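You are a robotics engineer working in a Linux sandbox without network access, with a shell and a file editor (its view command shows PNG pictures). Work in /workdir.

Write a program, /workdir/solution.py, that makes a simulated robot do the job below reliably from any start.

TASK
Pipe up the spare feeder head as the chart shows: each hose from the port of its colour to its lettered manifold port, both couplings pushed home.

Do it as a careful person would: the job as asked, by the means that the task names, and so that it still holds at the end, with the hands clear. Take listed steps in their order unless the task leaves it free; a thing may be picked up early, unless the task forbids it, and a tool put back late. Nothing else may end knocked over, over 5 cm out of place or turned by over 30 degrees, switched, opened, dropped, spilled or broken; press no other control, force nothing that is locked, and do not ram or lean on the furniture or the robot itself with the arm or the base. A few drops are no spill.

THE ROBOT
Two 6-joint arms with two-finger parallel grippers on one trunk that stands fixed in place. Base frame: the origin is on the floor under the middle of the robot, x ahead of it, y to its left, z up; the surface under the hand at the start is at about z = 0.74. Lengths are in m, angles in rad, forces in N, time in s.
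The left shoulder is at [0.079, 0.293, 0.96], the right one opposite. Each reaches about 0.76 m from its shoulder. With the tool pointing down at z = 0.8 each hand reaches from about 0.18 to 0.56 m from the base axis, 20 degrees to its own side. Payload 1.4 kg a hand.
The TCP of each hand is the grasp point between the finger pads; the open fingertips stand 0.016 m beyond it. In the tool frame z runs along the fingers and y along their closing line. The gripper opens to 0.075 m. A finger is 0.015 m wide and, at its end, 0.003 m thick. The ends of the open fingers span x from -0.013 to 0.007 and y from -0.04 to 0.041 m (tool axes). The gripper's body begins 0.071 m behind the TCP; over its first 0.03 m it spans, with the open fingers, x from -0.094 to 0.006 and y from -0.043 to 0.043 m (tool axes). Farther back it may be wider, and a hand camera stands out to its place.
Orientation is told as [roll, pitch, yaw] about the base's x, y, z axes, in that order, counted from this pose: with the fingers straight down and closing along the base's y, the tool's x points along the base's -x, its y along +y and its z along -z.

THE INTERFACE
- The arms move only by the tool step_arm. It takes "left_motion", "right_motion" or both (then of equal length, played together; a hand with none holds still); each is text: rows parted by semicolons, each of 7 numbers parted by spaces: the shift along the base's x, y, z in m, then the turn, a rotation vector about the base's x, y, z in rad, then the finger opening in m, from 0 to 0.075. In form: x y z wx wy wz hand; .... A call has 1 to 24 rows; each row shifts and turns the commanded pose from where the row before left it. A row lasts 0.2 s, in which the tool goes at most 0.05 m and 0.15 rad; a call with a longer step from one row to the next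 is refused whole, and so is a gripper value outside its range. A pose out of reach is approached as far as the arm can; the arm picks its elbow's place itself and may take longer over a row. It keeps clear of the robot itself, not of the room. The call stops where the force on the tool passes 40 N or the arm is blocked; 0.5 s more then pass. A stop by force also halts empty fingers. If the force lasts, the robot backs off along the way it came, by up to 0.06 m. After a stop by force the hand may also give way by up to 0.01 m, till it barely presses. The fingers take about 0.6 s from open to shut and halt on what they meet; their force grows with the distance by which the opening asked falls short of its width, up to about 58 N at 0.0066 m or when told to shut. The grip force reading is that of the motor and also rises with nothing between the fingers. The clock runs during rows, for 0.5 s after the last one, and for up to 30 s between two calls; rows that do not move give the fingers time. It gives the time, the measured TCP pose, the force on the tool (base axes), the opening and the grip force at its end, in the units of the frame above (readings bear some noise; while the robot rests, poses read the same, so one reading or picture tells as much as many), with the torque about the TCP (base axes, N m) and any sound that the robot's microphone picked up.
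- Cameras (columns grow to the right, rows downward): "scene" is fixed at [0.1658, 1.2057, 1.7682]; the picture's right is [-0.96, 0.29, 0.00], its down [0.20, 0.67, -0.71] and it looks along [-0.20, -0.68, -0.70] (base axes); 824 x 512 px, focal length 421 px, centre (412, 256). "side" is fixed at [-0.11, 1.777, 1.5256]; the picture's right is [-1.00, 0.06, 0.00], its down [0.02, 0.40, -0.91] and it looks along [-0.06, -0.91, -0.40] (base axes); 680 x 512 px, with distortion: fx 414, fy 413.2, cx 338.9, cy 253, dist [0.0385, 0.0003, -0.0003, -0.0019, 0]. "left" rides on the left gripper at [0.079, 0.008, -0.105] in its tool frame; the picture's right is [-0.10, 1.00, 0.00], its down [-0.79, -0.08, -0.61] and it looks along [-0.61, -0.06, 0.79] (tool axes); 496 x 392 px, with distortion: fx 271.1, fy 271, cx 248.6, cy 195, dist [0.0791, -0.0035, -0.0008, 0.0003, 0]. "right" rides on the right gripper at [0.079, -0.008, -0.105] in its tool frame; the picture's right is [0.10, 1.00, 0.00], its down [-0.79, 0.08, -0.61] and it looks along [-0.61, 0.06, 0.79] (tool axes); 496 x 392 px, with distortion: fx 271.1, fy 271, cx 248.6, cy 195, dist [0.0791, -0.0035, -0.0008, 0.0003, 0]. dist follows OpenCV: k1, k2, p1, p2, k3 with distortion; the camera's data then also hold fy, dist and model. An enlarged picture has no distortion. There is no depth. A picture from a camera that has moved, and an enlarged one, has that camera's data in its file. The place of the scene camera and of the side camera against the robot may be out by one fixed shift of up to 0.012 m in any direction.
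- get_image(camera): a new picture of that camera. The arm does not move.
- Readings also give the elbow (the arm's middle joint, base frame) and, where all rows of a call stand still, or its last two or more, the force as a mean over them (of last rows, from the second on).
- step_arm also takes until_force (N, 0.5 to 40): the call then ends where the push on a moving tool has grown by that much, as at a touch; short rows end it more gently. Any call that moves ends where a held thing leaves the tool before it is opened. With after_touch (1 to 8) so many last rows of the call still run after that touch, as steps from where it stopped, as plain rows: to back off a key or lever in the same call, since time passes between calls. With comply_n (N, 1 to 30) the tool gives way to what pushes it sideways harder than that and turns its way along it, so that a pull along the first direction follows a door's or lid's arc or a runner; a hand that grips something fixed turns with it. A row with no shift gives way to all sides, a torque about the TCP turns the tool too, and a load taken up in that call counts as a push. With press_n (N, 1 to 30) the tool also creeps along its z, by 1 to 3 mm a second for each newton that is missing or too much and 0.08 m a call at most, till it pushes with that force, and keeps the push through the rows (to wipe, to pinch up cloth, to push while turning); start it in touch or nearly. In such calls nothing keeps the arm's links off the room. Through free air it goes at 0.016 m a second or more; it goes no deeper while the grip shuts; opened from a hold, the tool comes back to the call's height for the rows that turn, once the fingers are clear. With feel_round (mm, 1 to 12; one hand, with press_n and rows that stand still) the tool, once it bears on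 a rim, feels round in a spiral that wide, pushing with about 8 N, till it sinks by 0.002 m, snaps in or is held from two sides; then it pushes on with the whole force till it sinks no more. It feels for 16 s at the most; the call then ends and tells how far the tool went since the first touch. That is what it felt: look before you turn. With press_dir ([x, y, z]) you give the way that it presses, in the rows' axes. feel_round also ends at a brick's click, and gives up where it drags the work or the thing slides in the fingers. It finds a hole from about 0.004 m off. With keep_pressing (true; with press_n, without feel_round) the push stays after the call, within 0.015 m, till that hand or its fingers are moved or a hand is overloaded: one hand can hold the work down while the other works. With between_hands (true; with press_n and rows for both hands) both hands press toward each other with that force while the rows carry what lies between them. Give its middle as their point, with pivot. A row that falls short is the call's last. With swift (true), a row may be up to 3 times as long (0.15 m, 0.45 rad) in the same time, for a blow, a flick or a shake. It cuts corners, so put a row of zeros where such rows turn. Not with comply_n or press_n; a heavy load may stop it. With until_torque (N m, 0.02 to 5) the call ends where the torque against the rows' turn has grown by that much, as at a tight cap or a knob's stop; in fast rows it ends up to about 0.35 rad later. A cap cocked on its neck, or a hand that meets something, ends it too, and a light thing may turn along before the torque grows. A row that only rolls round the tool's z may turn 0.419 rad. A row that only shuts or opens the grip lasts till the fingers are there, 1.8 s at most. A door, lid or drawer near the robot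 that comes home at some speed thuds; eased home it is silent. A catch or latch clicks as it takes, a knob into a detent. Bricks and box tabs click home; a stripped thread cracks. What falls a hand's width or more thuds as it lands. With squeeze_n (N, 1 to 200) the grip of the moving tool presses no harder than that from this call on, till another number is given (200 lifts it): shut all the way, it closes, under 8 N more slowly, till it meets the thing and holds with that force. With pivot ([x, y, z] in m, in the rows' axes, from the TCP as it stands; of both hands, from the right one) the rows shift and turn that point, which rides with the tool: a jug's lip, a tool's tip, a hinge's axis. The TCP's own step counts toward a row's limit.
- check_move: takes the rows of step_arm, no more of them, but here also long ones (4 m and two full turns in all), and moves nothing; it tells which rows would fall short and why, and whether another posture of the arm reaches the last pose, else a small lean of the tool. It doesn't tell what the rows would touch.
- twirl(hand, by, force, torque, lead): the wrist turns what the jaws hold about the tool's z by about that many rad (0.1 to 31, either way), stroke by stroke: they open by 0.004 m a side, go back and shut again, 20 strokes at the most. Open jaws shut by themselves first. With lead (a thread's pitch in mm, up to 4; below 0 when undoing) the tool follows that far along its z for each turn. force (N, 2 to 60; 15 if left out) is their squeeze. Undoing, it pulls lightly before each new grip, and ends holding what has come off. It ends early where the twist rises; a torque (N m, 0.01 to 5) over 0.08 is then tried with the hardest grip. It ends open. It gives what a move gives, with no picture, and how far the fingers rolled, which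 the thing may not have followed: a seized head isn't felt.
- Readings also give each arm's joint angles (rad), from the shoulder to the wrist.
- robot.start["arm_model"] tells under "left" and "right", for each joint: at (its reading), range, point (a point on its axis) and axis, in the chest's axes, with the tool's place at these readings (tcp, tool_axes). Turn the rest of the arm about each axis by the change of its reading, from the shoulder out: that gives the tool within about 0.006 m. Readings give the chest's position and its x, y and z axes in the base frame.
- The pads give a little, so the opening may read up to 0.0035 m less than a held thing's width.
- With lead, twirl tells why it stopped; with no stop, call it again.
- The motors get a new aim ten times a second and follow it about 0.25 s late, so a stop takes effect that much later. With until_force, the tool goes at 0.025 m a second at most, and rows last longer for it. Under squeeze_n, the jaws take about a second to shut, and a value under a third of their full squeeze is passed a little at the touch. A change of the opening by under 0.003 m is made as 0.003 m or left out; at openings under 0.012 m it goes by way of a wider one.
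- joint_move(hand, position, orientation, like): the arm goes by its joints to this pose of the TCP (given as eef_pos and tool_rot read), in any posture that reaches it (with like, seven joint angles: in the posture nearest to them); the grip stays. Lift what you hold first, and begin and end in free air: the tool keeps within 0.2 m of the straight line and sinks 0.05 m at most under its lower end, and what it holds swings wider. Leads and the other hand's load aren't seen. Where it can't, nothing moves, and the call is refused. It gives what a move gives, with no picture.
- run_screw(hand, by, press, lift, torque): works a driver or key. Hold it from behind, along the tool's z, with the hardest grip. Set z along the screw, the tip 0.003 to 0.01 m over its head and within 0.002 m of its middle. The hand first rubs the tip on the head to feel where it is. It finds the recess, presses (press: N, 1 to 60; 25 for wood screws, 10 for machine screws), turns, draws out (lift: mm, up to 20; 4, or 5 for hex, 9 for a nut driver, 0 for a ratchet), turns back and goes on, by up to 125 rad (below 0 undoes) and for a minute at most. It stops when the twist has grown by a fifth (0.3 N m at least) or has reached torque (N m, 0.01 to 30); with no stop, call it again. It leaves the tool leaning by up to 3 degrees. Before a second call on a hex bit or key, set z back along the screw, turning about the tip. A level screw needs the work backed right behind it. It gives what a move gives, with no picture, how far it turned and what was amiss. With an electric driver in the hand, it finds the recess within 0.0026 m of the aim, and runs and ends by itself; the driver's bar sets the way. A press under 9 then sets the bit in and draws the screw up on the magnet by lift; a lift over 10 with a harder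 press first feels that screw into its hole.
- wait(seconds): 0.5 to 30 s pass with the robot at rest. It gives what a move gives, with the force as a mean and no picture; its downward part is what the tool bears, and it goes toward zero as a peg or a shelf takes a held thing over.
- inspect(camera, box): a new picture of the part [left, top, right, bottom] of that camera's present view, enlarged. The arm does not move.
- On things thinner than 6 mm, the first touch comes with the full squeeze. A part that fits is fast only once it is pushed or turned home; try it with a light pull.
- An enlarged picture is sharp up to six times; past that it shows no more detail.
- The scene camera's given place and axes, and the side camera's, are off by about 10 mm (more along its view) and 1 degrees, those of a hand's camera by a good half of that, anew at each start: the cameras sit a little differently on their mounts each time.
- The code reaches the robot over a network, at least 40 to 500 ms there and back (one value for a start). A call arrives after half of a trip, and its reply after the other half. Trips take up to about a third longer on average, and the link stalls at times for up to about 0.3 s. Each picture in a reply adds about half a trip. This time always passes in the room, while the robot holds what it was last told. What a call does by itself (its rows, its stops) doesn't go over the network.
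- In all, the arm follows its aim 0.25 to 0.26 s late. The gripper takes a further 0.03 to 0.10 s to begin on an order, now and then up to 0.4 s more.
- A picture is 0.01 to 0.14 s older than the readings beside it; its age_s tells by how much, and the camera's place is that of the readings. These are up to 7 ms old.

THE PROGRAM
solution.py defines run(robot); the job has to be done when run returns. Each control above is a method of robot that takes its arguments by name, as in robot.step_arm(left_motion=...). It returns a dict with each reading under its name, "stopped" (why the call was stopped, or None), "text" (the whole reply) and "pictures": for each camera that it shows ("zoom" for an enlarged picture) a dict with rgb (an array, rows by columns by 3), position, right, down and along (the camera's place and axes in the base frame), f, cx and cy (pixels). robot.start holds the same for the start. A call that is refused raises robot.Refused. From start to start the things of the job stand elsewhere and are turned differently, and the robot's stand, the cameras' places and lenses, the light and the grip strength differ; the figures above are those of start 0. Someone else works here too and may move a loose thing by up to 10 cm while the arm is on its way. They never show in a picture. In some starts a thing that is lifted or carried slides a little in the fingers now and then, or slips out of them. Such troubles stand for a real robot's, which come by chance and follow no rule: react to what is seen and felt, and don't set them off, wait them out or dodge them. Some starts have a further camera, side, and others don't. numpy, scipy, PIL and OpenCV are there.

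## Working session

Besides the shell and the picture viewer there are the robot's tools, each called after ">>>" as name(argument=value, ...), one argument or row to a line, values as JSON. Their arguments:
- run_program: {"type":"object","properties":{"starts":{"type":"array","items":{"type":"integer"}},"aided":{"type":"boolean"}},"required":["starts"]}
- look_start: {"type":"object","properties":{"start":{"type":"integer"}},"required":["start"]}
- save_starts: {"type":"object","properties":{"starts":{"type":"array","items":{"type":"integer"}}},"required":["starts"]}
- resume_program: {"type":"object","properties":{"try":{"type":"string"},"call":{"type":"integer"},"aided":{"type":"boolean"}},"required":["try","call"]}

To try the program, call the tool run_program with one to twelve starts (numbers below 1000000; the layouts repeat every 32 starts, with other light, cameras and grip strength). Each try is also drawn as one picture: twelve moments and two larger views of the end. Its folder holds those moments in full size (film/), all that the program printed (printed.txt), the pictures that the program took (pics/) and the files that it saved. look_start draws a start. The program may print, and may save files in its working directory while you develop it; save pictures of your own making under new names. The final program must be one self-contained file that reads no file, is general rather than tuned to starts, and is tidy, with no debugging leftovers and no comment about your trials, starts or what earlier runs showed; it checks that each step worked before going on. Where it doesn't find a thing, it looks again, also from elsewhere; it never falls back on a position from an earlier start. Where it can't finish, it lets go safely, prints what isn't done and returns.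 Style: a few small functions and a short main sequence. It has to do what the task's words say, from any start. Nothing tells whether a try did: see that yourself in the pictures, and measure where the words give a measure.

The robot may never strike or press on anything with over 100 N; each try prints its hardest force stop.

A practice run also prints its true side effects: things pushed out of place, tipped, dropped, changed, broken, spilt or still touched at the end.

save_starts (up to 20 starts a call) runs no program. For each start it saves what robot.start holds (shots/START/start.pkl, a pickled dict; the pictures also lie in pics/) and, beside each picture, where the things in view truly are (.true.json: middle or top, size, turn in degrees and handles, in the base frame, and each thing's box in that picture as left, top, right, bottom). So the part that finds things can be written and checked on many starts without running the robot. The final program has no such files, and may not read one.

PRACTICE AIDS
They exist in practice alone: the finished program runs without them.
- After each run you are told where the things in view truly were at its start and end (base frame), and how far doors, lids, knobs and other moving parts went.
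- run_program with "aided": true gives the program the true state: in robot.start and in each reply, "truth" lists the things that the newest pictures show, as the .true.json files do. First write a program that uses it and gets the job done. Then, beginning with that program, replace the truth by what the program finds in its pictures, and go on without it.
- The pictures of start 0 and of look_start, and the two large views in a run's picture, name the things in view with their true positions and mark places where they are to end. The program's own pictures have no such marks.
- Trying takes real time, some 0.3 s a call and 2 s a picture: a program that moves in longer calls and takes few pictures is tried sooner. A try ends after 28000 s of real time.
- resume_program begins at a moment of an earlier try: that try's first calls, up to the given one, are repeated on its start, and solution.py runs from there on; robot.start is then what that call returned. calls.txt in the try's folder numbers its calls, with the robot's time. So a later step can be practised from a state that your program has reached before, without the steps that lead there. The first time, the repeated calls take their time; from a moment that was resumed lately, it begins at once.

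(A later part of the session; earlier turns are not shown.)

```bash
cd /workdir; cat src/p6_job.py
```

```text
# ---------------------------------------------------------------- handling a hose

STIFFNESS = np.array([300, 300, 300, 14, 14, 14])
FLEX = 0.00027
# The forces that enter a coupling into its port, and those that snap it home.
LIGHT, FIRM = [0, 3, 6, 9, 12], [15, 19, 23, 26, 26]


def give(arm, force, point):
    """The shift and turn of the aim that makes the soft joints press with this force at this point."""
    pose, pivots, axes = arm.chain(arm.joints)
    torques = (np.cross(point - pivots, force) * axes).sum(axis=1)
    return change(pose, arm.chain(arm.joints + torques / STIFFNESS)[0])


def tip_of(arm, hold):
    return place(arm.pose @ np.linalg.inv(hold), AHEAD * STEM)


def push(arm, port, hold, forces):
    """Push the held coupling, at the port or in it, with each force in turn for as long as it yields; then ease off.

    Tells whether it snapped home, and whether it went deeper than the lightest push takes it.
    """
    def go(*aims):
        nonlocal aim
        ran = arm.play([row for old, new in zip((aim, *aims), aims) for row in rows_for(new - old, 0.012)])
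        aim = aims[-1] if ran else change(start, arm.read)
        return ran

    inward, start, aim = np.r_[port[:3, 0], 0, 0, 0], arm.read, np.zeros(6)
    first = mouth = depth = seen_from(port, tip_of(arm, hold))[0]
    lead, trim, step = 0.0, np.zeros(6), 0
    arm.heard("snap")
    for _ in range(len(forces) + 10):
        force, last = forces[step], depth
        lead = max(lead, depth + 0.002 - first)
        trim[2] += 0.00025 * np.clip(arm.force[2], -4, 4)
        steady, peak = (lead * inward + trim + give(arm, part * inward[:3], tip_of(arm, hold)) for part in (min(force, 15), force))
        pressing = go(*([peak, peak + 0.001 * inward, peak + 0.002 * inward, steady] if force > 15 else [steady]))
        depth = seen_from(port, tip_of(arm, hold))[0] - FLEX * min(force, 15) * pressing
        mouth = depth if force <= 3 else mouth
        step += depth - last < 0.0015
        dbg('push', force, 'tip', (seen_from(port, tip_of(arm, hold)) * 1000).round(1), 'depth %.1f' % (depth * 1000), arm.force, pressing, 'SNAP' * ('snap' in arm.sounds))
        if "snap" in arm.sounds or step == len(forces) or (force == 12 and depth - mouth < 0.0025):
            break
    go((depth - first) * inward)
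    dbg('eased', arm.force, 'in %.1f' % (1000 * (depth - mouth)))
    return arm.heard("snap"), depth - mouth >= 0.0025


def draw_out(arm, port, force):
    """Draw the held coupling straight back from this port, which holds it with about this force."""
    pull = give(arm, -force * port[:3, 0], port[:3, 3])
    arm.play(rows_for(pull, 0.008) + rows_for(np.r_[-0.05 * port[:3, 0], 0, 0, 0], 0.006) + rows_for(-pull, 0.008))
    dbg('drawn', arm.width, arm.sounds, arm.reply['stopped'])
    arm.heard("pop")


def grip(arm, squeeze):
    """Shut the fingers; the width of what they hold."""
    arm.set_grip(0.0, squeeze_n=squeeze)
    return arm.width


def holds(arm):
    return arm.grip == 0 and arm.width > 0.002


def let_go(arm, wider=0.0):
    """Open the fingers and lift them clear, opening them this much wider on the way."""
    arm.set_grip(max(arm.width + 0.016, 0.024))
    arm.grip += wider
    arm.move(shifted(arm.pose, UP * 0.07), pace=0.025)


def feel_down(arm, tool):
    """Lower the open fingers from just over this pose till they touch; False if something keeps them well above it."""
    # The lower finger of a leaning hand rises as it shuts, and the hand has to follow it down.
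    drop = UP * 0.009 * abs(tool[2, 1])
    for _ in range(2):
        arm.play([np.r_[UP * -0.002, 0, 0, 0]] * 11, until_force=5)
        dbg('down', (change(tool, arm.pose) * [1000, 1000, 1000, 57, 57, 57]).round(1), arm.force, bool(arm.reply['stopped']))
        miss = change(tool, arm.pose)[:3] - drop
        if miss[2] < 0.008:
            break
    # If the bench is higher than was thought, what was seen on it lies nearer the camera.
    ray = tool[:3, 3] - arm.shot.eye
    shift = (0.75 * np.clip(miss[2], -0.004, 0.006) * ray / ray[2] - 0.5 * miss) * [1, 1, 0]
    return miss[2] < 0.012 and arm.play([np.r_[row, 0, 0, 0] for row in (UP * 0.005, shift, UP * -0.0035, UP * -0.002 - drop)])


def pick(bench, grasp):
    """Go down to the bench and take hold; False if the fingers find nothing or something else."""
    arm, tool, aside = grasp.arm, grasp.tool, freer_side(bench, grasp)
    squeeze, least, most = (200, 0.013, 0.019) if grasp.site.behind < BODY else (40, 0.002, 0.009)
    dbg('aside', aside, np.round(clutter_beside(bench, grasp.site), 1))
    if (arm.travel(shifted(tool, UP * 0.1 + aside), shifted(tool, UP * 0.042 + aside))
            and arm.move(shifted(tool, UP * 0.02), shifted(tool, UP * 0.011), pace=0.012)
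            and feel_down(arm, tool) and least < grip(arm, squeeze) < most):
        return True
    dbg('bad width', arm.width, arm.reply['stopped'])
    let_go(arm)
    return False


def carry_hose(grasp, stops, goal):
    """Lift a loose hose till all of it hangs free, and bring it down through these stops to this pose of the tool."""
    arm, start = grasp.arm, grasp.arm.pose
    height = max(0.56 - 0.8 * grasp.site.behind, 0.37)
    ascent = [aloft(arm, start[:3, 3], part * height, start[:3, :3]) for part in (0.3, 0.5, 0.75, 1)]
    over = aloft(arm, stops[0][:3, 3], height, stops[0][:3, :3])
    return (arm.move(shifted(start, UP * 0.04), *arm.route(*ascent, over), pace=0.03)
            and arm.move(*arm.route(*stops), goal, pace=0.025))


def carry_end(bench, arm, goal):
    """Carry the loose end of a plugged hose over the others to this pose of the tool."""
    rise = 0.06 if seen_from(bench.head, arm.pose[:3, 3])[0] < -0.03 else 0.13
    return arm.move(shifted(arm.pose, UP * rise), *arm.route(shifted(goal, UP * 0.03 - AHEAD * 0.015)), goal, pace=0.02)


def hold_in_picture(shot):
    """The tool's pose in the held coupling's frame; None if the coupling doesn't sit fit for plugging."""
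    guesses = [shot.tool @ np.linalg.inv(frame(HOLD[:3, 3] + UP * rise, about(LEFT, pitch) @ HOLD[:3, :3]))
               @ frame(axes=about(AHEAD, roll))
               for rise, pitch in ((-0.002, 0), (0.003, 0), (-0.005, -12)) for roll in (0, -9, 9, -18, 18)]
    coupling, fit = max((fit_edges(shot, guess, HELD_EDGES, [3, 0.7, 2, 3, 4, 1]) for guess in guesses), key=lambda f: f[1])
    hold = np.linalg.inv(coupling) @ shot.tool
    hold = frame(axes=turn(-AHEAD * change(HOLD, hold)[3])) @ hold
    x, _, z, _, pitch, _ = change(HOLD, hold)
    dbg('sight', 'fit %.2f' % fit, 'hold', (change(HOLD, np.linalg.inv(coupling) @ shot.tool) * [1000, 1000, 1000, 57, 57, 57]).round(1))
    return hold if fit > 0.5 and -0.01 < x < 0.0115 and z < 0.007 and -0.3 < pitch < 0.16 else None


def before(port, gap, hold=HOLD, rise=0.0):
    """The tool's pose when the held coupling's shoulder is this far from the port."""
    return port @ frame([-gap, 0, rise]) @ hold


def take_plugged(arm, port, gap=0.004):
    """Take hold of the coupling whose shoulder is this far from this port; False if there is none."""
    if holds(arm):
        arm.set_grip(0.032)
    arm.move(before(port, gap), pace=0.008)
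    dbg('regrip', tip_truth(port), arm.reply['stopped'])
    return grip(arm, 200) > 0.012


def hover(arm, port):
    """Bring the open fingers just over the coupling in this port."""
    arm.grip = 0.032
    arm.travel(shifted(before(port, 0.004), UP * 0.07), shifted(before(port, 0.004), UP * 0.02))


def line_up(arm, port, hold, rise):
    """Bring the tip of the held coupling to the port's mouth. Gives the port and the hold as they were seen, or None."""
    if not arm.move(before(port, 0.046, hold), pace=0.008) or arm.width < 0.012:
        return None
    shot = arm.zoom(place(port, -AHEAD * 0.05), 66)
    hold = hold_in_picture(shot)
    if hold is None:
        return None
    seen, fit = fit_edges(shot, port, PORT_EDGES, [1.5, 2, 2, 0, 0, 0])
    dbg('ring', '%.2f' % fit, (change(port, seen)[:3] * 1000).round(1))
    port = seen if fit > 0.6 else port
    arm.move(before(port, STEM + 0.010, hold, rise), pace=0.008)
    arm.move(before(port, STEM + 0.004, hold, rise), pace=0.003)
    dbg('at', (seen_from(port, tip_of(arm, hold)) * 1000).round(1), tip_truth(port))
    return port, hold


def insert(arm, port):
    """Enter the held coupling into the port in front of it and push it home."""
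    hold = HOLD
    for rise in (0.001, 0.0025, -0.0005, 0.001, 0.004):
        sighted = line_up(arm, port, hold, rise)
        if sighted is None:
            return False
        seen, hold = sighted
        # Fingers that are far forward on the coupling would meet the port before it is home.
        home, entered = push(arm, seen, hold, LIGHT if change(HOLD, hold)[0] > 0.007 else LIGHT + FIRM)
        if entered and not home:
            gap, hold = STEM + 0.002 - seen_from(seen, tip_of(arm, hold))[0], HOLD
            home = take_plugged(arm, seen, gap) and push(arm, seen, hold, FIRM)[0]
        if home:
            return True
        draw_out(arm, port, 5 * entered)
    return False


def press_home(arm, port):
    """Push the coupling in this port, with a new hold each time, till it goes no deeper; False if there is none."""
    hover(arm, port)
    for _ in range(3):
        if not take_plugged(arm, port):
            return False
        if not any(push(arm, port, HOLD, [23])):
            break
    return True


# ---------------------------------------------------------------- the job

class Job:
    """The hoses are piped from the middle outward, so that each loose end comes to lie clear of the plugged hoses."""
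    # Places to look at, in the head's frame.
    SURVEY = [(0.14, -0.37), (-0.06, -0.37), (-0.11, -0.16), (-0.11, 0.08), (0.16, 0), (0.14, 0.34), (-0.04, 0.36)]

    def __init__(self, arms):
        self.arms, self.plugger = arms, arms[0]
        self.pairs, self.expected, self.failed, self.tried = {}, {}, [], []

    def prepare(self):
        """Calibrate on the head, look over the bench, and read the chart and the ports' colours."""
        calibration = Calibration(self.arms)
        for arm in self.arms:
            calibration.sight_fingertips(self.use(arm))
            if arm is self.plugger:
                calibration.find_head(arm)
            calibration.sight_ports(arm)
        self.head, self.bench = calibration.head, Bench(calibration.head)
        self.ports = self.head @ frame(np.outer(PORT_Y, LEFT))
        self.places = place(self.head, [(x, y, -PORT_HEIGHT) for x, y in self.SURVEY])
        for point in self.places:
            self.overlook(point)
        lettered, coloured = read_chart(self.use(self.plugger), self.head), calibration.coloured_ports()
        middles = {colour: PORT_Y[[lettered[colour], coloured[colour]]].mean() for colour in lettered}
        centre = min(middles.values(), key=abs)
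        order = sorted(middles, key=lambda colour: (middles[colour] < centre, abs(middles[colour] - centre)))
        self.pairs = {colour: sorted((lettered[colour], coloured[colour])) for colour in order}

    def use(self, arm):
        """Get the other arm out of this one's way."""
        self.arms[arm is self.arms[0]].park()
        return arm

    def overlook(self, point):
        far = seen_from(self.head, point)[1] < -0.27 and np.linalg.norm((point - self.plugger.points[0])[:2]) > 0.57
        arm = self.use(self.arms[int(far)])
        yaw = 0.6 * heading(point - arm.points[0])
        poses = np.array([view_of(point, distance, yaw, tilt) for tilt in (0, 8, 16, 24, 32) for distance in (0.36, 0.32, 0.28)])
        arm.grip = min(arm.grip, 0.024)
        arm.travel(poses[arm.reaches(poses).argmax()])
        self.bench.see(arm.look())

    def grasp_in_view(self, colour, sides, anchored):
        bulk = self.bench.POINTS[self.bench.strands(colour) > 0.5]
        sites = [site for end in self.bench.ends(colour) for site in sites_of(end, curl(end, bulk))
                 if site.behind < NEAR_END or not anchored]
        grasp = best_grasp(self.bench, self.arms, sites, sides, self.failed, anchored)
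        if not anchored and (grasp is None or grasp.cost > 2.3):
            sites += [site for end in self.bench.stretches(colour) for site in sites_of(end, curl(end, bulk))
                      if site.behind > NEAR_END]
            grasp = best_grasp(self.bench, self.arms, sites, sides, self.failed)
        return grasp

    def find(self, colour, sides, anchored):
        """The best grasp on what is loose of this hose: looks where it should be, then elsewhere."""
        point = self.expected.pop(colour) if colour in self.expected else self.bench.where(colour)
        others = sorted(self.places, key=lambda other: np.linalg.norm(other - point))
        for point in [point, *others[:2 if anchored else None]]:
            self.overlook(point)
            grasp = self.grasp_in_view(colour, sides, anchored)
            dbg('find', colour, sides, self.bench.shot.arm.side, point, desc(grasp), tru(colour))
            if grasp:
                return grasp
        return None

    def take(self, colour, grasp, sides):
        """Look at the site from just over it, choose the grasp anew from there, and take hold."""
        arm, site = self.use(grasp.arm), grasp.site
        arm.grip = radius_and_opening(site)[1]
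        arm.travel(frame(site.pose[:3, 3], grasp.tool[:3, :3]) @ frame([0, 0, -0.12]))
        self.bench.see(arm.look())
        if site.behind < BODY:
            poses = [grip_site(pose, site.side).pose for pose in self.bench.coupling_near(colour, site.pose @ site.coupling)]
        else:
            poses = self.bench.hose_near(colour, site.pose)
        grasp = best_grasp(self.bench, [arm], [site._replace(pose=pose) for pose in poses], sides)
        dbg('close', desc(grasp))
        if grasp is None or not pick(self.bench, grasp):
            self.failed.append(site.pose[:3, 3])
            return None
        dbg('picked', arm.width, tru(colour))
        self.bench.forget(colour)
        self.failed = []
        return grasp

    def plug(self, index):
        if not insert(self.plugger, self.ports[index]):
            return False
        let_go(self.plugger)
        self.bench.plugged.add(index)
        return True

    def release(self, colour, grasp, arrived):
        """Let go of a hose; if it is still held after a move that was stopped, first put it back."""
        arm = grasp.arm
        if holds(arm) and not arrived:
            arm.travel(shifted(grasp.tool, UP * 0.005))
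        dbg('set down', arrived, arm.width, str(arm.reply['stopped'])[:100], tru(colour))
        self.expected[colour] = np.r_[arm.pose[:2, 3], BENCH]
        let_go(arm, wider=0.03 * arrived)

    def transfer(self, colour, grasp, sides):
        """Lay the held hose where an end of one of these sides can be taken for plugging."""
        spot, wanted = spot_for_hose(self.bench, grasp, self.plugger, sides, self.tried)
        self.tried.append(spot[:3, 3])
        arrived = holds(grasp.arm) and carry_hose(grasp, descent(grasp, spot), shifted(spot @ hold_of(grasp), UP * 0.005))
        self.release(colour, grasp, arrived)
        if arrived:
            self.expected[colour] = place(wanted, -AHEAD * 0.04)

    def landings(self, colour):
        """The landings for the ends that are good to begin with; the right end (1) goes to the right port."""
        options = {side: landing(self.bench, self.ports[index], side, self.tried)
                   for side, index in zip((-1, 1), self.pairs[colour])}
        least = min(cost for cost, _, _ in options.values())
        dbg('landings', {side: (round(float(o[0]), 2), float(o[1])) for side, o in options.items()})
        return {side: option for side, option in options.items() if option[0] < least + 0.1 + 0.01 * len(self.tried)}

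    def first_end(self, colour):
        """Plug in one end of a loose hose, or lay the hose where that can be done. False if it isn't to be had."""
        landings = self.landings(colour)
        grasp = self.find(colour, list(landings), False)
        if grasp is None:
            return False
        grasp = self.take(colour, grasp, list(landings))
        if grasp and grasp.plugs:
            index, (_, spread, spot) = self.pairs[colour][int(grasp.site.side > 0)], landings[grasp.site.side]
            self.tried.append(spot[:3, 3])
            dbg('spread', spread, spot[:2, 3])
            port = self.ports[index]
            if carry_hose(grasp, descent(grasp, port, spread, 0.06), before(port, 0.06)) and self.plug(index):
                self.expected[colour] = spot[:3, 3] + LEFT * grasp.site.side * 0.04
                return True
        if grasp:
            self.transfer(colour, grasp, list(landings))
        return True

    def second_end(self, colour, first, second):
        """Plug in the loose end of a hose, or lay it where that can be done. False if it isn't to be had."""
        grasp = self.find(colour, [-1, 1], True)
        if grasp is None:
            return False
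        self.expected[colour] = grasp.site.pose[:3, 3]
        grasp = self.take(colour, grasp, [-1, 1])
        if grasp is None or grasp.plugs and carry_end(self.bench, grasp.arm, before(self.ports[second], 0.06)) and self.plug(second):
            return True
        spot = spot_for_end(self.bench, grasp, self.plugger, self.ports[first], np.sign(first - second), self.tried)
        self.tried.append(spot[:3, 3])
        goal = grasp.arm.nearest(shifted(spot @ hold_of(grasp), UP * 0.005))
        self.release(colour, grasp, holds(grasp.arm) and carry_end(self.bench, grasp.arm, goal))
        return True

    def start_over(self, colour, first, second):
        """Draw the plugged end out again, and lay the hose down afresh."""
        arm, port = self.use(self.plugger), self.ports[first]
        site = grip_site(port @ frame([-0.06, 0, HALF_WIDTH - PORT_HEIGHT]), np.sign(first - second))
        hover(arm, port)
        if take_plugged(arm, port):
            draw_out(arm, port, 10)
        dbg('unplugged', arm.width, arm.reply.get('heard'), arm.reply['stopped'])
        self.bench.plugged.discard(first)
        self.bench.forget(colour)
        self.transfer(colour, Grasp(0, arm, site, site.pose @ tool_on(HALF_WIDTH), False), list(self.landings(colour)))

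    def connect(self, colour):
        """Go on with a hose until both its ends are in, it can't be had, or the attempts are used up."""
        self.failed, self.tried, relaid = [], [], 0
        for _ in range(18):
            first, second = sorted(self.pairs[colour], key=lambda index: index not in self.bench.plugged)
            if second in self.bench.plugged:
                return
            if first not in self.bench.plugged:
                relaid = 0
                if not self.first_end(colour):
                    return
            elif relaid < 4 and self.second_end(colour, first, second):
                relaid += 1
            else:
                self.start_over(colour, first, second)

    def popped(self):
        """Whether a coupling was heard to come out of its port."""
        return any([arm.heard("pop") for arm in self.arms])

    def secure(self):
        """Push every coupling once more, as work on the other hoses may have drawn it out."""
        arm = self.use(self.plugger)
        for _ in range(3):
            for index in sorted(self.bench.plugged):
                if not press_home(arm, self.ports[index]):
                    self.bench.plugged.discard(index)
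                let_go(arm)
                dbg('secured', index, index in self.bench.plugged, tip_truth(self.ports[index]))
            if not self.popped():
                return

    def undone(self):
        """The colours of the hoses that aren't in at both ends, in the order of work."""
        if not self.pairs:
            return [*HUES, "white"]
        return [colour for colour, pair in self.pairs.items() if set(pair) - self.bench.plugged]

    def pipe_up(self):
        """Connect hose after hose; one that doesn't get done is tried again after the others."""
        setbacks = dict.fromkeys(self.pairs, 0)
        for _ in range(14):
            colour = min(self.undone(), key=setbacks.get, default=None)
            if colour is None or setbacks[colour] == 3:
                return
            self.connect(colour)
            setbacks[colour] += colour in self.undone()
            if self.popped() or not self.undone():
                self.secure()


def withdraw(arm):
    """Lower and let go of anything that is still held, and move the hand clear."""
    if holds(arm):
        arm.play([np.r_[UP * -0.01, 0, 0, 0]] * int((arm.pose[2, 3] - BENCH) / 0.01), until_force=10)
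        let_go(arm)
    arm.park()


def run(robot):
    job = Job([Arm(robot, "left"), Arm(robot, "right")])
    _LAST['job'] = job
    try:
        job.prepare()
        job.pipe_up()
    except (Failure, robot.Refused) as trouble:
        print("Stopped:", trouble)
    for arm in job.arms:
        withdraw(arm)
    print("Not done: the hoses " + ", ".join(job.undone()) if job.undone() else "All five hoses are piped up.")
```

```bash
cd /workdir; cat src/p5_grasp.py; cat src/dev.py
```

```text
# ---------------------------------------------------------------- where and how to take hold

# A place to take hold of: its pose, with x toward the coupling's tip; how far behind the shoulder it is; the side to
# which the hose curls behind it (1 is left); and the coupling's pose in its frame.
Site = namedtuple("Site", "pose behind side coupling")
Grasp = namedtuple("Grasp", "cost arm site tool plugs")
GRIP_BEHIND, PLUG_TILT, NEAR_END, LEG = 0.0245, 30, 0.08, 0.2


def curl(end, bulk):
    """The side to which a hose curls behind this end; bulk holds the points where its colour shows."""
    yaws = np.unwrap(np.radians(heading(end.hose[4:] - end.hose[:-4])))
    if abs(yaws[-1] - yaws[0]) > 1.5:
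        return np.sign(yaws[0] - yaws[-1])
    x, y, _ = seen_from(end.coupling, bulk).T
    return 1 if y[(abs(x + 0.12) < 0.15) & (abs(y) < 0.2)].sum() > 0 else -1


def grip_site(coupling, side):
    """The site on a coupling's body, far enough back for the fingers to stay clear of the port."""
    ahead = frame(AHEAD * (GRIP_BEHIND + 0.004))
    return Site(coupling @ np.linalg.inv(ahead), GRIP_BEHIND, side, ahead)


def sites_of(end, side):
    """Sites on an end's coupling and along its hose."""
    sites = [grip_site(end.coupling, side)]
    for i in range(3, min(len(end.hose) - 2, 40), 3):
        pose = frame(end.hose[i], about(UP, heading(end.hose[i - 2] - end.hose[i + 2])))
        behind = BODY + FERRULE + 0.006 * i
        straight = frame([behind, 0, HALF_WIDTH - HOSE_RADIUS])
        sites.append(Site(pose, behind, side, straight if behind < LEG else np.linalg.inv(pose) @ end.coupling))
    return sites


def radius_and_opening(site):
    return (HALF_WIDTH, 0.034) if site.behind < BODY else (HOSE_RADIUS, 0.024)


def tool_on(radius, yaw=0, tilt=PLUG_TILT, lean=0):
    """The tool's pose in a site's frame, with the lowest corner of the shut fingertips on the bench."""
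    depth = (radius - (radius + 0.003) * abs(np.sin(np.radians(lean)))) / np.cos(np.radians(lean))
    return (frame(axes=about(AHEAD, lean)) @ frame(-np.multiply.outer(depth, UP), hand_axes(yaw, tilt))
            @ frame([-0.0065, 0, -0.015]))


HOLD = frame(-AHEAD * GRIP_BEHIND) @ tool_on(HALF_WIDTH)


def hold_of(grasp):
    """The tool's pose in the coupling's frame."""
    return np.linalg.inv(grasp.site.pose @ grasp.site.coupling) @ grasp.tool


def hand_points(width):
    """Points on the fingers, the gripper's body and the camera, in tool axes."""
    tips, roots = np.split(finger_corners(width), 2, axis=1)
    return np.vstack([np.linspace(tips, roots, 8).reshape(-1, 3),
                      combinations(np.linspace(-0.094, 0.006, 5), np.linspace(-0.06, 0.06, 6), [-0.06, -0.1]),
                      CAMERA + combinations(*[[-0.025, 0, 0.025]] * 3)])


def off_head(bench, points):
    """How far these points are from the head and the couplings in it."""
    local = seen_from(bench.head, points)
    return np.min([np.maximum(low - local, local - high).max(axis=-1) for low, high in bench.boxes], axis=0)


def clearance(bench, tools, width):
    """How far the hand stays from the head and from tall things, at each of these poses."""
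    points = place(tools, hand_points(width))
    floor = np.where(bench.at(bench.tall, points) > 0.5, 0.085, np.where(hand_points(width)[:, 2] < -0.05, 0.012, -1))
    return np.minimum(off_head(bench, points), points[..., 2] - BENCH - floor).min(axis=-1)


def clutter_beside(bench, site):
    """How much lies where the fingers come down, right and left of a site; a hose across it counts about 0.5 on each side."""
    radius, width = radius_and_opening(site)
    beside = combinations(np.arange(-0.008, 5 * radius, 0.003), np.linspace(radius + 0.005, width / 2 + 0.004, 4), [0])
    return [bench.at(bench.clutter, place(site.pose, beside * [1, side, 1])).sum() / 20 for side in (-1, 1)]


def best_grasp(bench, arms, sites, sides, failed=(), anchored=False):
    """The grasp that leaves the least to do; best of all is one with which the left arm can plug an end of these sides."""
    grasps = []
    for site in sites:
        radius, width = radius_and_opening(site)
        backward, skew, tilt, lean = combinations([0, 1], [0] if site.behind < BODY else [-20, 0, 20],
                                                  [0, 15, PLUG_TILT, 38], [-24, -12, 0, 12, 24]).T
        tools = site.pose @ tool_on(radius, 180 * backward + skew, tilt, lean)
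        room = clearance(bench, tools, width)
        clutter = min(sum(clutter_beside(bench, site)), 1.5) * (2.4 if site.behind > BODY else 0.5 if anchored else 1.2)
        costs = (clutter + 0.001 * lean ** 2 + 0.01 * abs(skew) + 0.003 * abs(tilt - PLUG_TILT)
                 + 0.5 * backward * (site.behind < LEG) + 0.6 * np.clip(1 - room / 0.012, 0, 1)
                 + 0.8 * repeats(site.pose[:3, 3], failed, 0.025))
        detour = 1 + max(0.3 * (site.side not in sides), min(7 * (site.behind - NEAR_END), 0.7))
        fit_to_plug = (site.behind < BODY and site.side in sides) & (backward == 0) & (tilt == PLUG_TILT) & (abs(lean) < 20)
        for arm in arms:
            plugs = fit_to_plug & (arm.side == "left")
            grasps += [Grasp(costs[i] + detour * (not plugs[i]) + 0.1 * (arm.side == "right"), arm, site, tools[i], plugs[i])
                       for i in np.flatnonzero((room > 0.002) & arm.reaches(shifted(tools, UP * -0.008)))]
    return min(grasps, key=lambda grasp: grasp.cost, default=None)


def freer_side(bench, grasp):
    """The shift from which to come down on a coupling, so that a hose close by it is nudged aside and not caught."""
    right, left = clutter_beside(bench, grasp.site)
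    aside = 0.025 * np.sign(right - left) * grasp.site.pose[:3, 1]
    room = clearance(bench, shifted(grasp.tool, UP * 0.035 + aside), radius_and_opening(grasp.site)[1])
    return aside * (grasp.site.behind < BODY and abs(right - left) > 0.3 and room > 0.004)


# ---------------------------------------------------------------- where and how to lay a hose down

def along_hose(site, near, far):
    """A value between the one for a hold near the coupling and the one for a hold on the bend."""
    part = np.clip((site.behind - 0.06) / 0.16, 0, 1)
    return (1 - part) * np.array(near) + part * np.array(far)


def aloft(arm, point, height, axes):
    """A pose at this height over a point, with these axes or with the fingers raised as far as that takes."""
    outward = hand_axes(heading(point - arm.points[0]), 0)
    poses = frame([*point[:2], BENCH + height], np.vstack([axes @ about(-LEFT, np.arange(0, 50, 15)),
                                                           outward @ about(-LEFT, np.arange(45, 91, 15))]))
    return poses[np.r_[arm.reaches(poses[:-1]), True].argmax()]


def descent(grasp, coupling, spread=0.5, back=0.0):
    """Poses that bring the held end down to this pose so that the hanging end lands well aside, and this much farther back."""
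    site, tool = grasp.site, coupling @ hold_of(grasp)
    # Ahead of the last pose and aside of it, height, and how far the fingers are raised and turned outward.
    near = [(0.085 - back, 0.14 + 0.1 * spread, 0.44, 36, 25 * spread),
            (0.035 - back - 0.06 * spread, 0.08 + 0.12 * spread, 0.28, 20, 25 * spread),
            (-0.015 - 0.025 * spread, 0.02 * spread, 0.07, 0, 0)]
    far = [(0.2, 0.02, 0.3, 0, 0), (0.1, 0.01, 0.17, 0, 0), (0.02, 0, 0.05, 0, 0)]
    return [aloft(grasp.arm, tool[:3, 3] + coupling[:3, :3] @ [x, site.side * y, 0], height,
                  about(UP, site.side * yaw) @ tool[:3, :3] @ about(-LEFT, rise))
            for x, y, height, rise, yaw in along_hose(site, near, far)]


def taken_round(bench, couplings, margin):
    """How far the place of each of these couplings is taken, with this margin all round."""
    patch = combinations(np.linspace(-0.035 - margin, 0.015 + margin, 9), np.linspace(-margin, margin, 9), [0])
    points = place(couplings, patch)
    return (bench.at(bench.taken(), points) + (off_head(bench, points) < 0.005) + (points[..., 0] < 0.26)).mean(axis=-1)


def repeats(points, tried, within):
    """How many of the tried points lie near each of these."""
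    return sum(np.linalg.norm(points - point, axis=-1) < within for point in tried)


def landing(bench, port, side, tried):
    """Where the other end of a hose should land as one end goes to this port: a cost, the spread, and the pose."""
    spreads = np.array([0.5, 0.75, 1.0])
    offsets = np.c_[-0.06 - 0.04 * spreads, side * (0.125 + 0.075 * spreads), np.full(3, HALF_WIDTH - PORT_HEIGHT)]
    spots = port @ frame(offsets, about(UP, side * 45))
    costs = taken_round(bench, spots, 0.04) + 0.1 * abs(spreads - 0.8) + 0.08 * repeats(spots[:, :3, 3], tried, 0.01)
    return costs.min(), spreads[costs.argmin()], spots[costs.argmin()]


def spot_costs(bench, grasp, plugger, spots, wanted, tried):
    """How ill suited these spots are for the held end, if the plugging arm is then to take an end at the wanted poses."""
    tools = spots @ hold_of(grasp)
    awkward = sum(~plugger.reaches(wanted @ frame(AHEAD * 0.01, about(UP, yaw)) @ HOLD) for yaw in (-25, 0, 25))
    return (4 * taken_round(bench, wanted, 0.035) + taken_round(bench, spots, 0.02) + 0.4 * awkward
            + 0.5 * (clearance(bench, wanted @ HOLD, 0.034) < 0.015)
            + 3 * (clearance(bench, tools, 0.034) < 0.01) + 3 * ~grasp.arm.reaches(tools)
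            + 0.4 * repeats(spots[:, :3, 3], tried, 0.045))


def spots_on_bench(head, xs, ys, yaws):
    """Poses of a lying coupling, given in the head's frame."""
    x, y, z, yaw = combinations(xs, ys, [HALF_WIDTH - PORT_HEIGHT], yaws).T
    return head @ frame(np.c_[x, y, z], about(UP, yaw))


def spot_for_hose(bench, grasp, plugger, sides, tried):
    """Where to lay the held end of a loose hose, and where the end to be plugged first will then lie."""
    site = grasp.site
    spots = spots_on_bench(bench.head, np.arange(-0.14, 0.08, 0.03), np.arange(-0.44, 0.3, 0.03), np.arange(-75, 76, 15))
    aside, yaw = site.side * along_hose(site, [0.15, 35], [0.04, 0])
    other = spots @ frame([-0.01, aside, 0], about(UP, yaw))
    wanted = spots if site.side in sides else other
    covered = place(spots, combinations(np.linspace(-0.2, 0.03, 16), np.linspace(-0.15, 1.15, 10) * aside, [0]))
    astray = ((off_head(bench, covered) < 0.005) | (bench.at(bench.tall, covered) > 0.5) | (covered[..., 0] < 0.22)
              | (seen_from(bench.head, covered)[..., 1] > 0.36))
    touchdown = place(spots, along_hose(site, [[-0.02, 0.2, 0]], [[0, 0.04, 0]]) * [1, site.side, 1])[:, 0]
    tight = np.clip(np.maximum(0.07 - off_head(bench, touchdown), 0.31 - touchdown[:, 0]) / 0.04, 0, 1)
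    costs = (spot_costs(bench, grasp, plugger, spots, wanted, tried) + 6 * astray.mean(axis=1) + 1.5 * tight
             + bench.at(bench.clutter, covered).mean(axis=1) + 2 * (other[:, 0, 3] < 0.3) + 0.002 * abs(heading(wanted[..., 0])))
    dbg('spot', seen_from(bench.head, spots[costs.argmin(), :3, 3]).round(2), heading(spots[costs.argmin(), :, 0]).round(), costs.min().round(2))
    return spots[costs.argmin()], wanted[costs.argmin()]


def spot_for_end(bench, grasp, plugger, port, side, tried):
    """Where to lay the held end of a hose, to this side of the port that its other end is in."""
    spots = spots_on_bench(port, np.arange(-0.16, -0.04, 0.02), side * np.arange(0.06, 0.23, 0.02), np.arange(-75, 76, 15))
    turned = abs(heading(spots[..., 0]) - 200 * seen_from(port, spots[:, :3, 3])[:, 1])
    costs = spot_costs(bench, grasp, plugger, spots, spots, tried) + 0.005 * turned
    dbg('spot', seen_from(bench.head, spots[costs.argmin(), :3, 3]).round(2), heading(spots[costs.argmin(), :, 0]).round(), costs.min().round(2))
    return spots[costs.argmin()]


# ================= DEV ONLY
import pickle as _pk, time as _tm, traceback as _tb, os as _os
np.set_printoptions(precision=4, suppress=True, linewidth=200)
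_LOG = []
_CAP = 900
_LAST = {}
def dbg(*a):
    with open('dbg.txt', 'a') as f: print('[%d]' % len(_LOG), *a, file=f)
def _unpack(y):
    x = dict(y); x['pictures'] = {c: {**p, 'rgb': cv2.imdecode(np.frombuffer(p['png'], np.uint8), 1)} for c, p in y.get('pictures', {}).items()}
    return x
def _pack(x):
    y = dict(x); y['pictures'] = {c: {**{a: b for a, b in p.items() if a != 'rgb'}, 'png': cv2.imencode('.png', np.ascontiguousarray(p['rgb']))[1].tobytes()} for c, p in x.get('pictures', {}).items()}
    return y
class _Rec:
    def __init__(s, r):
        s._r = r; s.start = r.start; s.Refused = r.Refused; s.old = []
        if r.start.get('time', 1) > 0.01:
            for line in open('/workdir/replay.txt'):
                name, n = line.split()
                st, L = _pk.load(open('/workdir/runs/%s/log.pkl' % name, 'rb'))
                if abs(next(e[2]['time'] for e in L[int(n) - 1::-1] if 'time' in e[2]) - r.start['time']) < 0.3: break
            s.start = _unpack(st); s.old = L[:int(n)]
            dbg('replay', name, n, r.start.get('time'), s.old[-1][2].get('time'))
        _LAST.update(s.start)
    def __getattr__(s, n):
        def call(**k):
            if len(_LOG) >= _CAP: raise RuntimeError('dev cap')
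            if len(_LOG) < len(s.old):
                e = s.old[len(_LOG)]
                if e[0] != n: raise RuntimeError('replay diverged at %d: %s vs %s' % (len(_LOG) + 1, e[0], n))
                if e[1] != k: dbg('replay args differ')
                _LOG.append(e); x = _unpack(e[2])
            else:
                x = getattr(s._r, n)(**k); _LOG.append((n, k, _pack(x)))
            _LAST.update(x); return x
        return call
_run = run
def run(robot):
    r = _Rec(robot); t = _tm.time(); c = _tm.process_time()
    try: _run(r)
    except BaseException: dbg(_tb.format_exc()); print(_tb.format_exc()[-60:])
    finally:
        _pk.dump((_pack(r.start), _LOG), open('log.pkl', 'wb'))
        dbg('real %.0f cpu %.0f' % (_tm.time() - t, _tm.process_time() - c))
def desc(g):
    if g is None: return None
    l = np.linalg.inv(g.site.pose) @ g.tool
    return '%s c%.2f s%.3f %s h%.0f z%s side%+.0f %s' % (g.arm.side[0].upper(), g.cost, g.site.behind, g.site.pose[:2, 3].round(3), heading(g.site.pose[:, 0]), l[:2, 2].round(1), g.site.side, 'PLUG' if g.plugs else '')
def tru(colour=None):
    T = [t for t in _LAST.get('truth') or [] if 'coupling' in t['name'] and colour and colour in t['name']]
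    return ' '.join('(%.3f %.3f %.0f h%.0f t%.0f)' % (*t['centre'][:2], t['centre'][2] * 1000 - 740, (t['yaw'] + 270) % 360 - 180, t['tilt']) for t in T)
def tip_truth(port):
    p = port[:3, 3]
    T = [t for t in _LAST.get('truth') or [] if 'coupling' in t['name'] and t['centre'][2] > 0.77 and abs(t['centre'][1] - p[1]) < 0.022]
    return ' '.join('(%.3f %.3f %.3f h%.0f t%.0f)' % (*t['centre'], (t['yaw'] + 270) % 360 - 180, t['tilt']) for t in T)
```

```bash
cd /workdir; cat src/p4_see.py src/p3_fit.py
```

```text
# ---------------------------------------------------------------- what lies on the bench

# A loose end of a hose: the coupling's pose, and points 6 mm apart along the hose from there.
End = namedtuple("End", "coupling hose")

# Points round the middle of a lying coupling in mm, and how much its colour counts at them.
FLANKS = combinations([-9, -3, 3, 9], [-5.5, 5.5], [0])
SURROUND = [(combinations([-12, -4, 4, 12], [-15, 15], [0]), -0.4), (combinations([28, 33], [-5, 0, 5], [0]), -0.5),
            (combinations([-28, -33], [-8, 8], [0]), -0.5), (combinations([-29, -33, -37], [0], [0]), 0.3)]


def fill_hull(image, points, value):
    cv2.fillConvexPoly(image, cv2.convexHull(np.int32(np.rint(np.clip(points, -9999, 9999)))), value)


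class Bench:
    """The bench from above, each part as it was last seen."""
    STEP, CORNER = 0.0015, np.array([0.14, -0.50])
    POINTS = grid(np.arange(0.14, 0.82, STEP), np.arange(-0.50, 0.82, STEP)) + UP * (BENCH + 0.006)

    def __init__(self, head):
        self.head, self.plugged = head, set()
        self.image, self.known = np.ones(self.POINTS.shape, np.float32), np.zeros(self.POINTS.shape[:2], bool)

    @property
    def boxes(self):
        return [*HEAD_BOXES, *(PLUGGED_BOX + LEFT * PORT_Y[index] for index in self.plugged)]

    def cells(self, points):
        return ((np.asarray(points)[..., :2] - self.CORNER) / self.STEP)[..., ::-1]

    def at(self, layer, points):
        cells = self.cells(points)
        return map_coordinates(layer, [cells[..., 1], cells[..., 0]], order=1)

    def visible(self, shot):
        """Where the picture shows the bench steeply enough, past the fingers and the head."""
        free = np.ones(shot.rgb.shape[:2], np.float32)
        for finger in finger_corners(shot.width):
            fill_hull(free, shot.pixels(place(shot.tool, finger)), 0)
        free[int(shot.pixels(place(shot.tool, [0.007, 0, -0.058]))[1]):] = 0
        seen = (shot.sample(self.POINTS, cv2.erode(free, np.ones((9, 9)))) > 0.99) & (unit(shot.eye - self.POINTS)[..., 2] > 0.5)
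        seen = np.uint8(seen)
        for box in self.boxes:
            corners = place(self.head, combinations(*box.T))
            stretch = (shot.eye[2] - self.POINTS[0, 0, 2]) / np.maximum(shot.eye[2] - corners[:, 2:], 0.01)
            fill_hull(seen, self.cells(shot.eye + (corners - shot.eye) * stretch), 0)
        return cv2.erode(seen, np.ones((5, 5))) > 0

    def see(self, shot):
        self.shot, self.seen = shot, self.visible(shot)
        self.image[self.seen] = (shot.sample(self.POINTS) / bench_colour(shot))[self.seen]
        self.known |= self.seen
        self.sort_out()

    def sort_out(self):
        """Tell the bare bench from small things on it and from large ones, which may be tall."""
        light, chroma = light_and_chroma(self.image)
        self.ground = cv2.medianBlur(np.uint8(np.clip(light * 100, 1, 255)), 41) / np.float32(100)
        solid = (light > 1.27) | (light < 0.6) | (abs(chroma) > 0.35)
        crowded = cv2.blur(np.float32(solid), (35, 35)) > 0.12 + 0.6 * cv2.blur(np.float32(self.known), (35, 35))
        large = cv2.dilate(cv2.erode(np.uint8(crowded & self.known), np.ones((7, 7))), np.ones((25, 25)))
        self.open = cv2.dilate(large, np.ones((9, 9))) == 0
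        self.tall = np.float32(large * (self.POINTS[..., 0] > 0.28))
        self.clutter = np.float32((light > 1.3 * self.ground) | (light < 0.6) | (abs(chroma) > 0.33))

    def taken(self):
        """Where not to lay anything: on other things, before the plugged ports, and on what hasn't been seen."""
        x, y, _ = np.moveaxis(seen_from(self.head, self.POINTS), -1, 0)
        plugged = PORT_Y[list(self.plugged)]
        piped = (abs(x + 0.08) < 0.08) & (y > min(plugged, default=1) - 0.005) & (y < max(plugged, default=-1) + 0.005)
        return cv2.blur(np.float32(self.clutter + self.tall + 0.2 * piped + 0.05 * ~self.known), (7, 7))

    def layer(self, colour):
        return share(colour, self.image, self.ground) * self.open

    def strands(self, colour):
        """The layer of a colour without patches that are too wide for a hose."""
        layer = self.layer(colour)
        return layer * (cv2.dilate(cv2.erode(layer, np.uint8(disc(6.5))), np.uint8(disc(10))) < 0.4)

    def forget(self, colour):
        self.image[cv2.dilate(self.layer(colour), np.ones((7, 7))) > 0.3] = 1
        self.sort_out()

    def where(self, colour):
        """The place round which most of this colour was seen."""
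        amount = cv2.GaussianBlur(np.float32(self.strands(colour) > 0.5), (0, 0), 50, borderType=cv2.BORDER_CONSTANT)
        return self.POINTS[np.unravel_index(amount.argmax(), amount.shape)]

    def likeness(self, layer, middles):
        """How much it looks as if a coupling lay with its middle at each of these poses."""
        flanks = self.at(layer, place(middles, FLANKS / 1000)).reshape(-1, 4, 2).min(axis=2).mean(axis=1)
        return flanks + sum(weight * self.at(layer, place(middles, points / 1000)).mean(axis=1) for points, weight in SURROUND)

    def ends(self, colour):
        """The loose ends of this colour that show clearly in the latest picture."""
        layer, strands, found = self.layer(colour), self.strands(colour), []
        thick = cv2.erode(cv2.morphologyEx(layer * self.seen, cv2.MORPH_CLOSE, np.uint8(disc(3.5))), np.uint8(disc(3.5)))
        tries = combinations(*[np.arange(-0.012, 0.013, 0.002)] * 2, [0], np.arange(0, 360, 10))
        while thick.max() > 0.5:
            row, col = np.unravel_index(thick.argmax(), thick.shape)
            cv2.circle(thick, (int(col), int(row)), 10, 0, -1)
            poses = frame(self.POINTS[row, col] + tries[:, :3], about(UP, tries[:, 3]))
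            scores = self.likeness(layer, poses)
            if scores.max() > 0.7:
                pose = poses[scores.argmax()] @ frame([BODY / 2, 0, BENCH + HALF_WIDTH - self.POINTS[0, 0, 2]])
                pose, fit = self.refine(colour, pose)
                options = [End(way, self.follow(strands, way)) for way in (pose, pose @ frame(-AHEAD * BODY, about(UP, 180)))]
                end = max(options, key=lambda option: self.at(layer, option.hose[:8]).sum())
                dbg('cand', colour, end.coupling[:2, 3], heading(end.coupling[:, 0]).round(), scores.max().round(2), fit.round(2), [len(o.hose) for o in options])
                clarity = scores.max() + 5 * fit + 0.02 * min(len(end.hose), 15)
                if len(end.hose) > 4 and clarity > 4.5:
                    found.append((clarity, end))
        ends = []
        for _, end in sorted(found, key=lambda entry: -entry[0]):
            if all(np.linalg.norm(middle(end.coupling) - middle(other.coupling)) > 0.016 for other in ends):
                ends.append(end)
        return ends

    def stretches(self, colour):
        """A long stretch of this hose, as an end from each side, for when its couplings don't show."""
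        layer = self.strands(colour)
        lines = cv2.blur(layer, (3, 3)) * self.seen * cv2.GaussianBlur(layer, (0, 0), 25) * (cv2.blur(layer, (11, 11)) < 0.55)
        seeds = frame(self.POINTS[np.unravel_index(lines.argmax(), lines.shape)], about(UP, np.arange(0, 180, 10)))
        seed = seeds[self.at(layer, place(seeds, np.outer(np.linspace(-0.015, 0.015, 11), AHEAD))).sum(axis=1).argmax()]
        ahead = frame([BODY + FERRULE, 0, BENCH + HALF_WIDTH - seed[2, 3]])
        one, other = (self.follow(layer, seed @ frame(axes=about(UP, way)) @ ahead) for way in (0, 180))
        hose = np.vstack([one[::-1], other[1:]])
        if len(hose) < 25 or self.at(layer, hose).mean() < 0.6:
            return []
        return [End(frame(way[0], about(UP, heading(way[0] - way[6]))), way[6:]) for way in (hose, hose[::-1])]

    def coupling_near(self, colour, coupling):
        """Where the coupling that was expected at this pose lies in the latest picture; nothing if it isn't there."""
        tries = combinations(*[np.arange(-0.024, 0.025, 0.002)] * 2, [0], np.arange(-30, 31, 10))
        poses = coupling @ frame(tries[:, :3] - AHEAD * BODY / 2, about(UP, tries[:, 3]))
        scores = self.likeness(self.layer(colour) * self.seen, poses) - np.linalg.norm(tries * [8, 8, 0, 0.005], axis=1)
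        pose, fit = max((self.refine(colour, poses[scores.argmax()] @ frame(AHEAD * (BODY / 2 + x))) for x in (-0.007, 0, 0.007)),
                        key=lambda found: found[1])
        dbg('near', scores.max().round(2), fit.round(2), (change(coupling, pose) * [1000, 1000, 0, 0, 0, 57])[[0, 1, 5]].round())
        return [pose] if scores.max() > 0.25 and fit > 0.35 else []

    def hose_near(self, colour, site):
        """Where the hose that was expected at this site lies in the latest picture; nothing if it isn't there."""
        layer = self.strands(colour) * self.seen
        aside, yaw = combinations(np.arange(-0.025, 0.026, 0.001), np.arange(-40, 41, 5)).T
        poses = site @ frame(aside[:, None] * LEFT, about(UP, yaw))
        across = self.at(layer, place(poses, combinations([-12, -6, 0, 6, 12], [-9, -3, 0, 3, 9], [0]) / 1000))
        scores = across.reshape(-1, 5, 5).mean(axis=1) @ [-0.3, 0.3, 0.4, 0.3, -0.3] - 5 * abs(aside)
        return [poses[scores.argmax()]] if scores.max() > 0.35 else []

    def refine(self, colour, coupling):
        image = 6 * share(colour, self.shot.rgb / bench_colour(self.shot), self.at(self.ground, middle(coupling)[None])[0])
        centred = frame(AHEAD * BODY / 2)
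        edges = place(centred, outline(self.shot, coupling))
        pose, fit = fit_edges(self.shot, coupling @ np.linalg.inv(centred), edges, [3, 2, 0, 0, 0, 6], image)
        return pose @ centred, fit

    def follow(self, layer, coupling):
        """Points 6 mm apart along the hose that leaves this coupling."""
        paths = place(coupling, [[[-BODY - FERRULE, 0, HOSE_RADIUS - HALF_WIDTH]]])
        yaws, scores, bends = heading(-coupling[None, :, 0]), np.zeros(1), np.arange(-36, 37, 3)
        best_score, best = 0, paths[0]
        while paths.shape[1] < HOSE_LENGTH / 0.006 and scores[0] > best_score - 2:
            yaws = yaws[:, None] + bends
            steps = paths[:, -1:] + 0.006 * about(UP, yaws) @ AHEAD
            scores = scores[:, None] + self.at(layer, steps) - 0.3 - (bends / 52) ** 2
            kept = np.unravel_index(np.argsort(-scores, axis=None)[:60], scores.shape)
            paths, yaws, scores = np.hstack([paths[kept[0]], steps[kept][:, None]]), yaws[kept], scores[kept]
            if scores[0] > best_score:
                best_score, best = scores[0], paths[0]
        return best


def middle(coupling):
    return place(coupling, -AHEAD * BODY / 2)


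# ---------------------------------------------------------------- shapes, and fitting them to pictures

# A coupling's frame has its origin in the shoulder that meets the port, and x along the stem.
STEM, BODY, FERRULE, HALF_WIDTH = 0.014, 0.028, 0.008, 0.008
HOSE_LENGTH, HOSE_RADIUS = 0.43, 0.0033
FRONT = about(AHEAD, np.arange(22.5, 360, 45)) @ LEFT * HALF_WIDTH / 0.924
REAR = FRONT - AHEAD * BODY

# Boxes in the head's frame: the base plate, the port blocks, and the gauge and nozzles on them.
HEAD_BOXES = np.array([[[-0.006, -0.255, -0.04], [0.07, 0.21, -0.032]], [[0, -0.25, -0.04], [0.05, 0.205, 0.026]],
                       [[0.04, -0.021, -0.04], [0.066, 0.021, 0.053]]]
                      + [[[0.02, y - 0.014, -0.04], [0.06, y + 0.014, 0.053]] for y in PORT_Y[COLOURED]])
PLUGGED_BOX = np.array([[-0.05, -0.01, -0.01], [0, 0.01, 0.01]])


def finger_corners(width):
    """The corners of each finger at this opening, in tool axes."""
    side = np.array([[x, width / 2 + y, z] for x, thick, z in (
        (0.007, 0.003, 0.015), (-0.005, 0.003, 0.015), (0.007, 0.028, -0.058), (-0.086, 0.028, -0.058)) for y in (0, thick)])
    return np.array([side, side * [1, -1, 1]])


def pieces(corners, parts):
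    """A line through these corners, cut into short pieces: (start, end) for each."""
    corners = np.asarray(corners, float)
    steps = np.linspace(0, len(corners) - 1, (len(corners) - 1) * parts + 1)
    points = np.transpose([np.interp(steps, np.arange(len(corners)), column) for column in corners.T])
    return np.stack([points[:-1], points[1:]], axis=1)


def arc(x, radius, half_angle, count):
    """Pieces of a circle round the x axis, to both sides of its top."""
    return pieces(AHEAD * x + about(AHEAD, np.linspace(-half_angle, half_angle, count + 1)) @ UP * radius, 1)


HELD_EDGES = np.concatenate([pieces(FRONT[:4], 4), pieces(REAR[:4], 4), pieces(REAR[4:6], 3), pieces(REAR[6:], 3),
                             pieces([FRONT[1], REAR[1]], 3), pieces([FRONT[2], REAR[2]], 3),
                             arc(-BODY, 0.0055, 80, 6), arc(-BODY - FERRULE, 0.0045, 100, 8)])
PORT_EDGES = np.concatenate([arc(0, 0.0075, 150, 16), arc(0, 0.0044, 180, 16)])


def outline(shot, coupling):
    """The edges of a coupling's body that stand out against what is behind it."""
    corners = np.vstack([FRONT, REAR])
    hull = cv2.convexHull(np.float32(shot.pixels(place(coupling, corners))), returnPoints=False).ravel()
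    return np.concatenate([pieces(ends, 1 + int(np.linalg.norm(ends[1] - ends[0]) / 0.005))
                           for ends in corners[np.c_[hull, np.roll(hull, 1)]]])


def fit_edges(shot, pose, edges, spread, image=None):
    """Shift and turn a pose, by about spread (mm, degrees), till its edges lie on the picture's; and how well they do."""
    image = np.sqrt(shot.rgb) if image is None else image
    spread = np.r_[np.divide(spread[:3], 1000), np.radians(spread[3:])] + 1e-7
    random, reach, total = np.random.default_rng(0), 90, np.zeros(6)
    for scale in (1.0, 0.25):
        def middles(six):
            return shot.pixels(place(pose @ nudge(total + six), edges.mean(axis=1)))
        ends = shot.pixels(place(pose @ nudge(total), edges))
        normals = unit(ends[:, 1] - ends[:, 0] + 1e-9)[:, ::-1] * [1, -1]
        slopes = np.array([((middles(1e-4 * step) - middles(0 * step)) * normals).sum(axis=1) / 1e-4 for step in np.eye(6)])
        across = np.arange(-reach, reach + 1)[:, None] * normals[:, None]
        profiles = np.mean([cv2.remap(image, np.float32(across + (ends[:, :1] * (1 - t) + ends[:, 1:] * t)), None,
                                      cv2.INTER_LINEAR, borderMode=cv2.BORDER_REPLICATE)
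                            for t in np.linspace(0.1, 0.9, 7)], axis=0).reshape(len(edges), 2 * reach + 1, -1)
        contrast = np.linalg.norm(gaussian_filter1d(profiles, 1.3, axis=1, order=1), axis=2)
        contrast = contrast / (contrast + 0.25)
        tries = random.normal(size=(8000, 6)) * spread * scale
        for blur in np.geomspace(3 * scale + 0.5, 0.5, 12):
            at = np.clip(tries @ slopes + reach, 0, 2 * reach) + np.arange(len(edges)) * (2 * reach + 1)
            flat = gaussian_filter1d(contrast, blur, axis=1).ravel()
            fits = np.interp(at, np.arange(len(flat)), flat).mean(axis=1)
            order = np.argsort(0.002 * (((total + tries) / spread) ** 2).sum(axis=1) - fits)
            best, fit = tries[order[0]], fits[order[0]]
            one, two, three = tries[order[random.integers(60, size=(3, 800))]]
            tries = np.vstack([tries[order[:60]], one + 0.5 * (two - three)])
        total = total + best
    return pose @ nudge(total), fit
```

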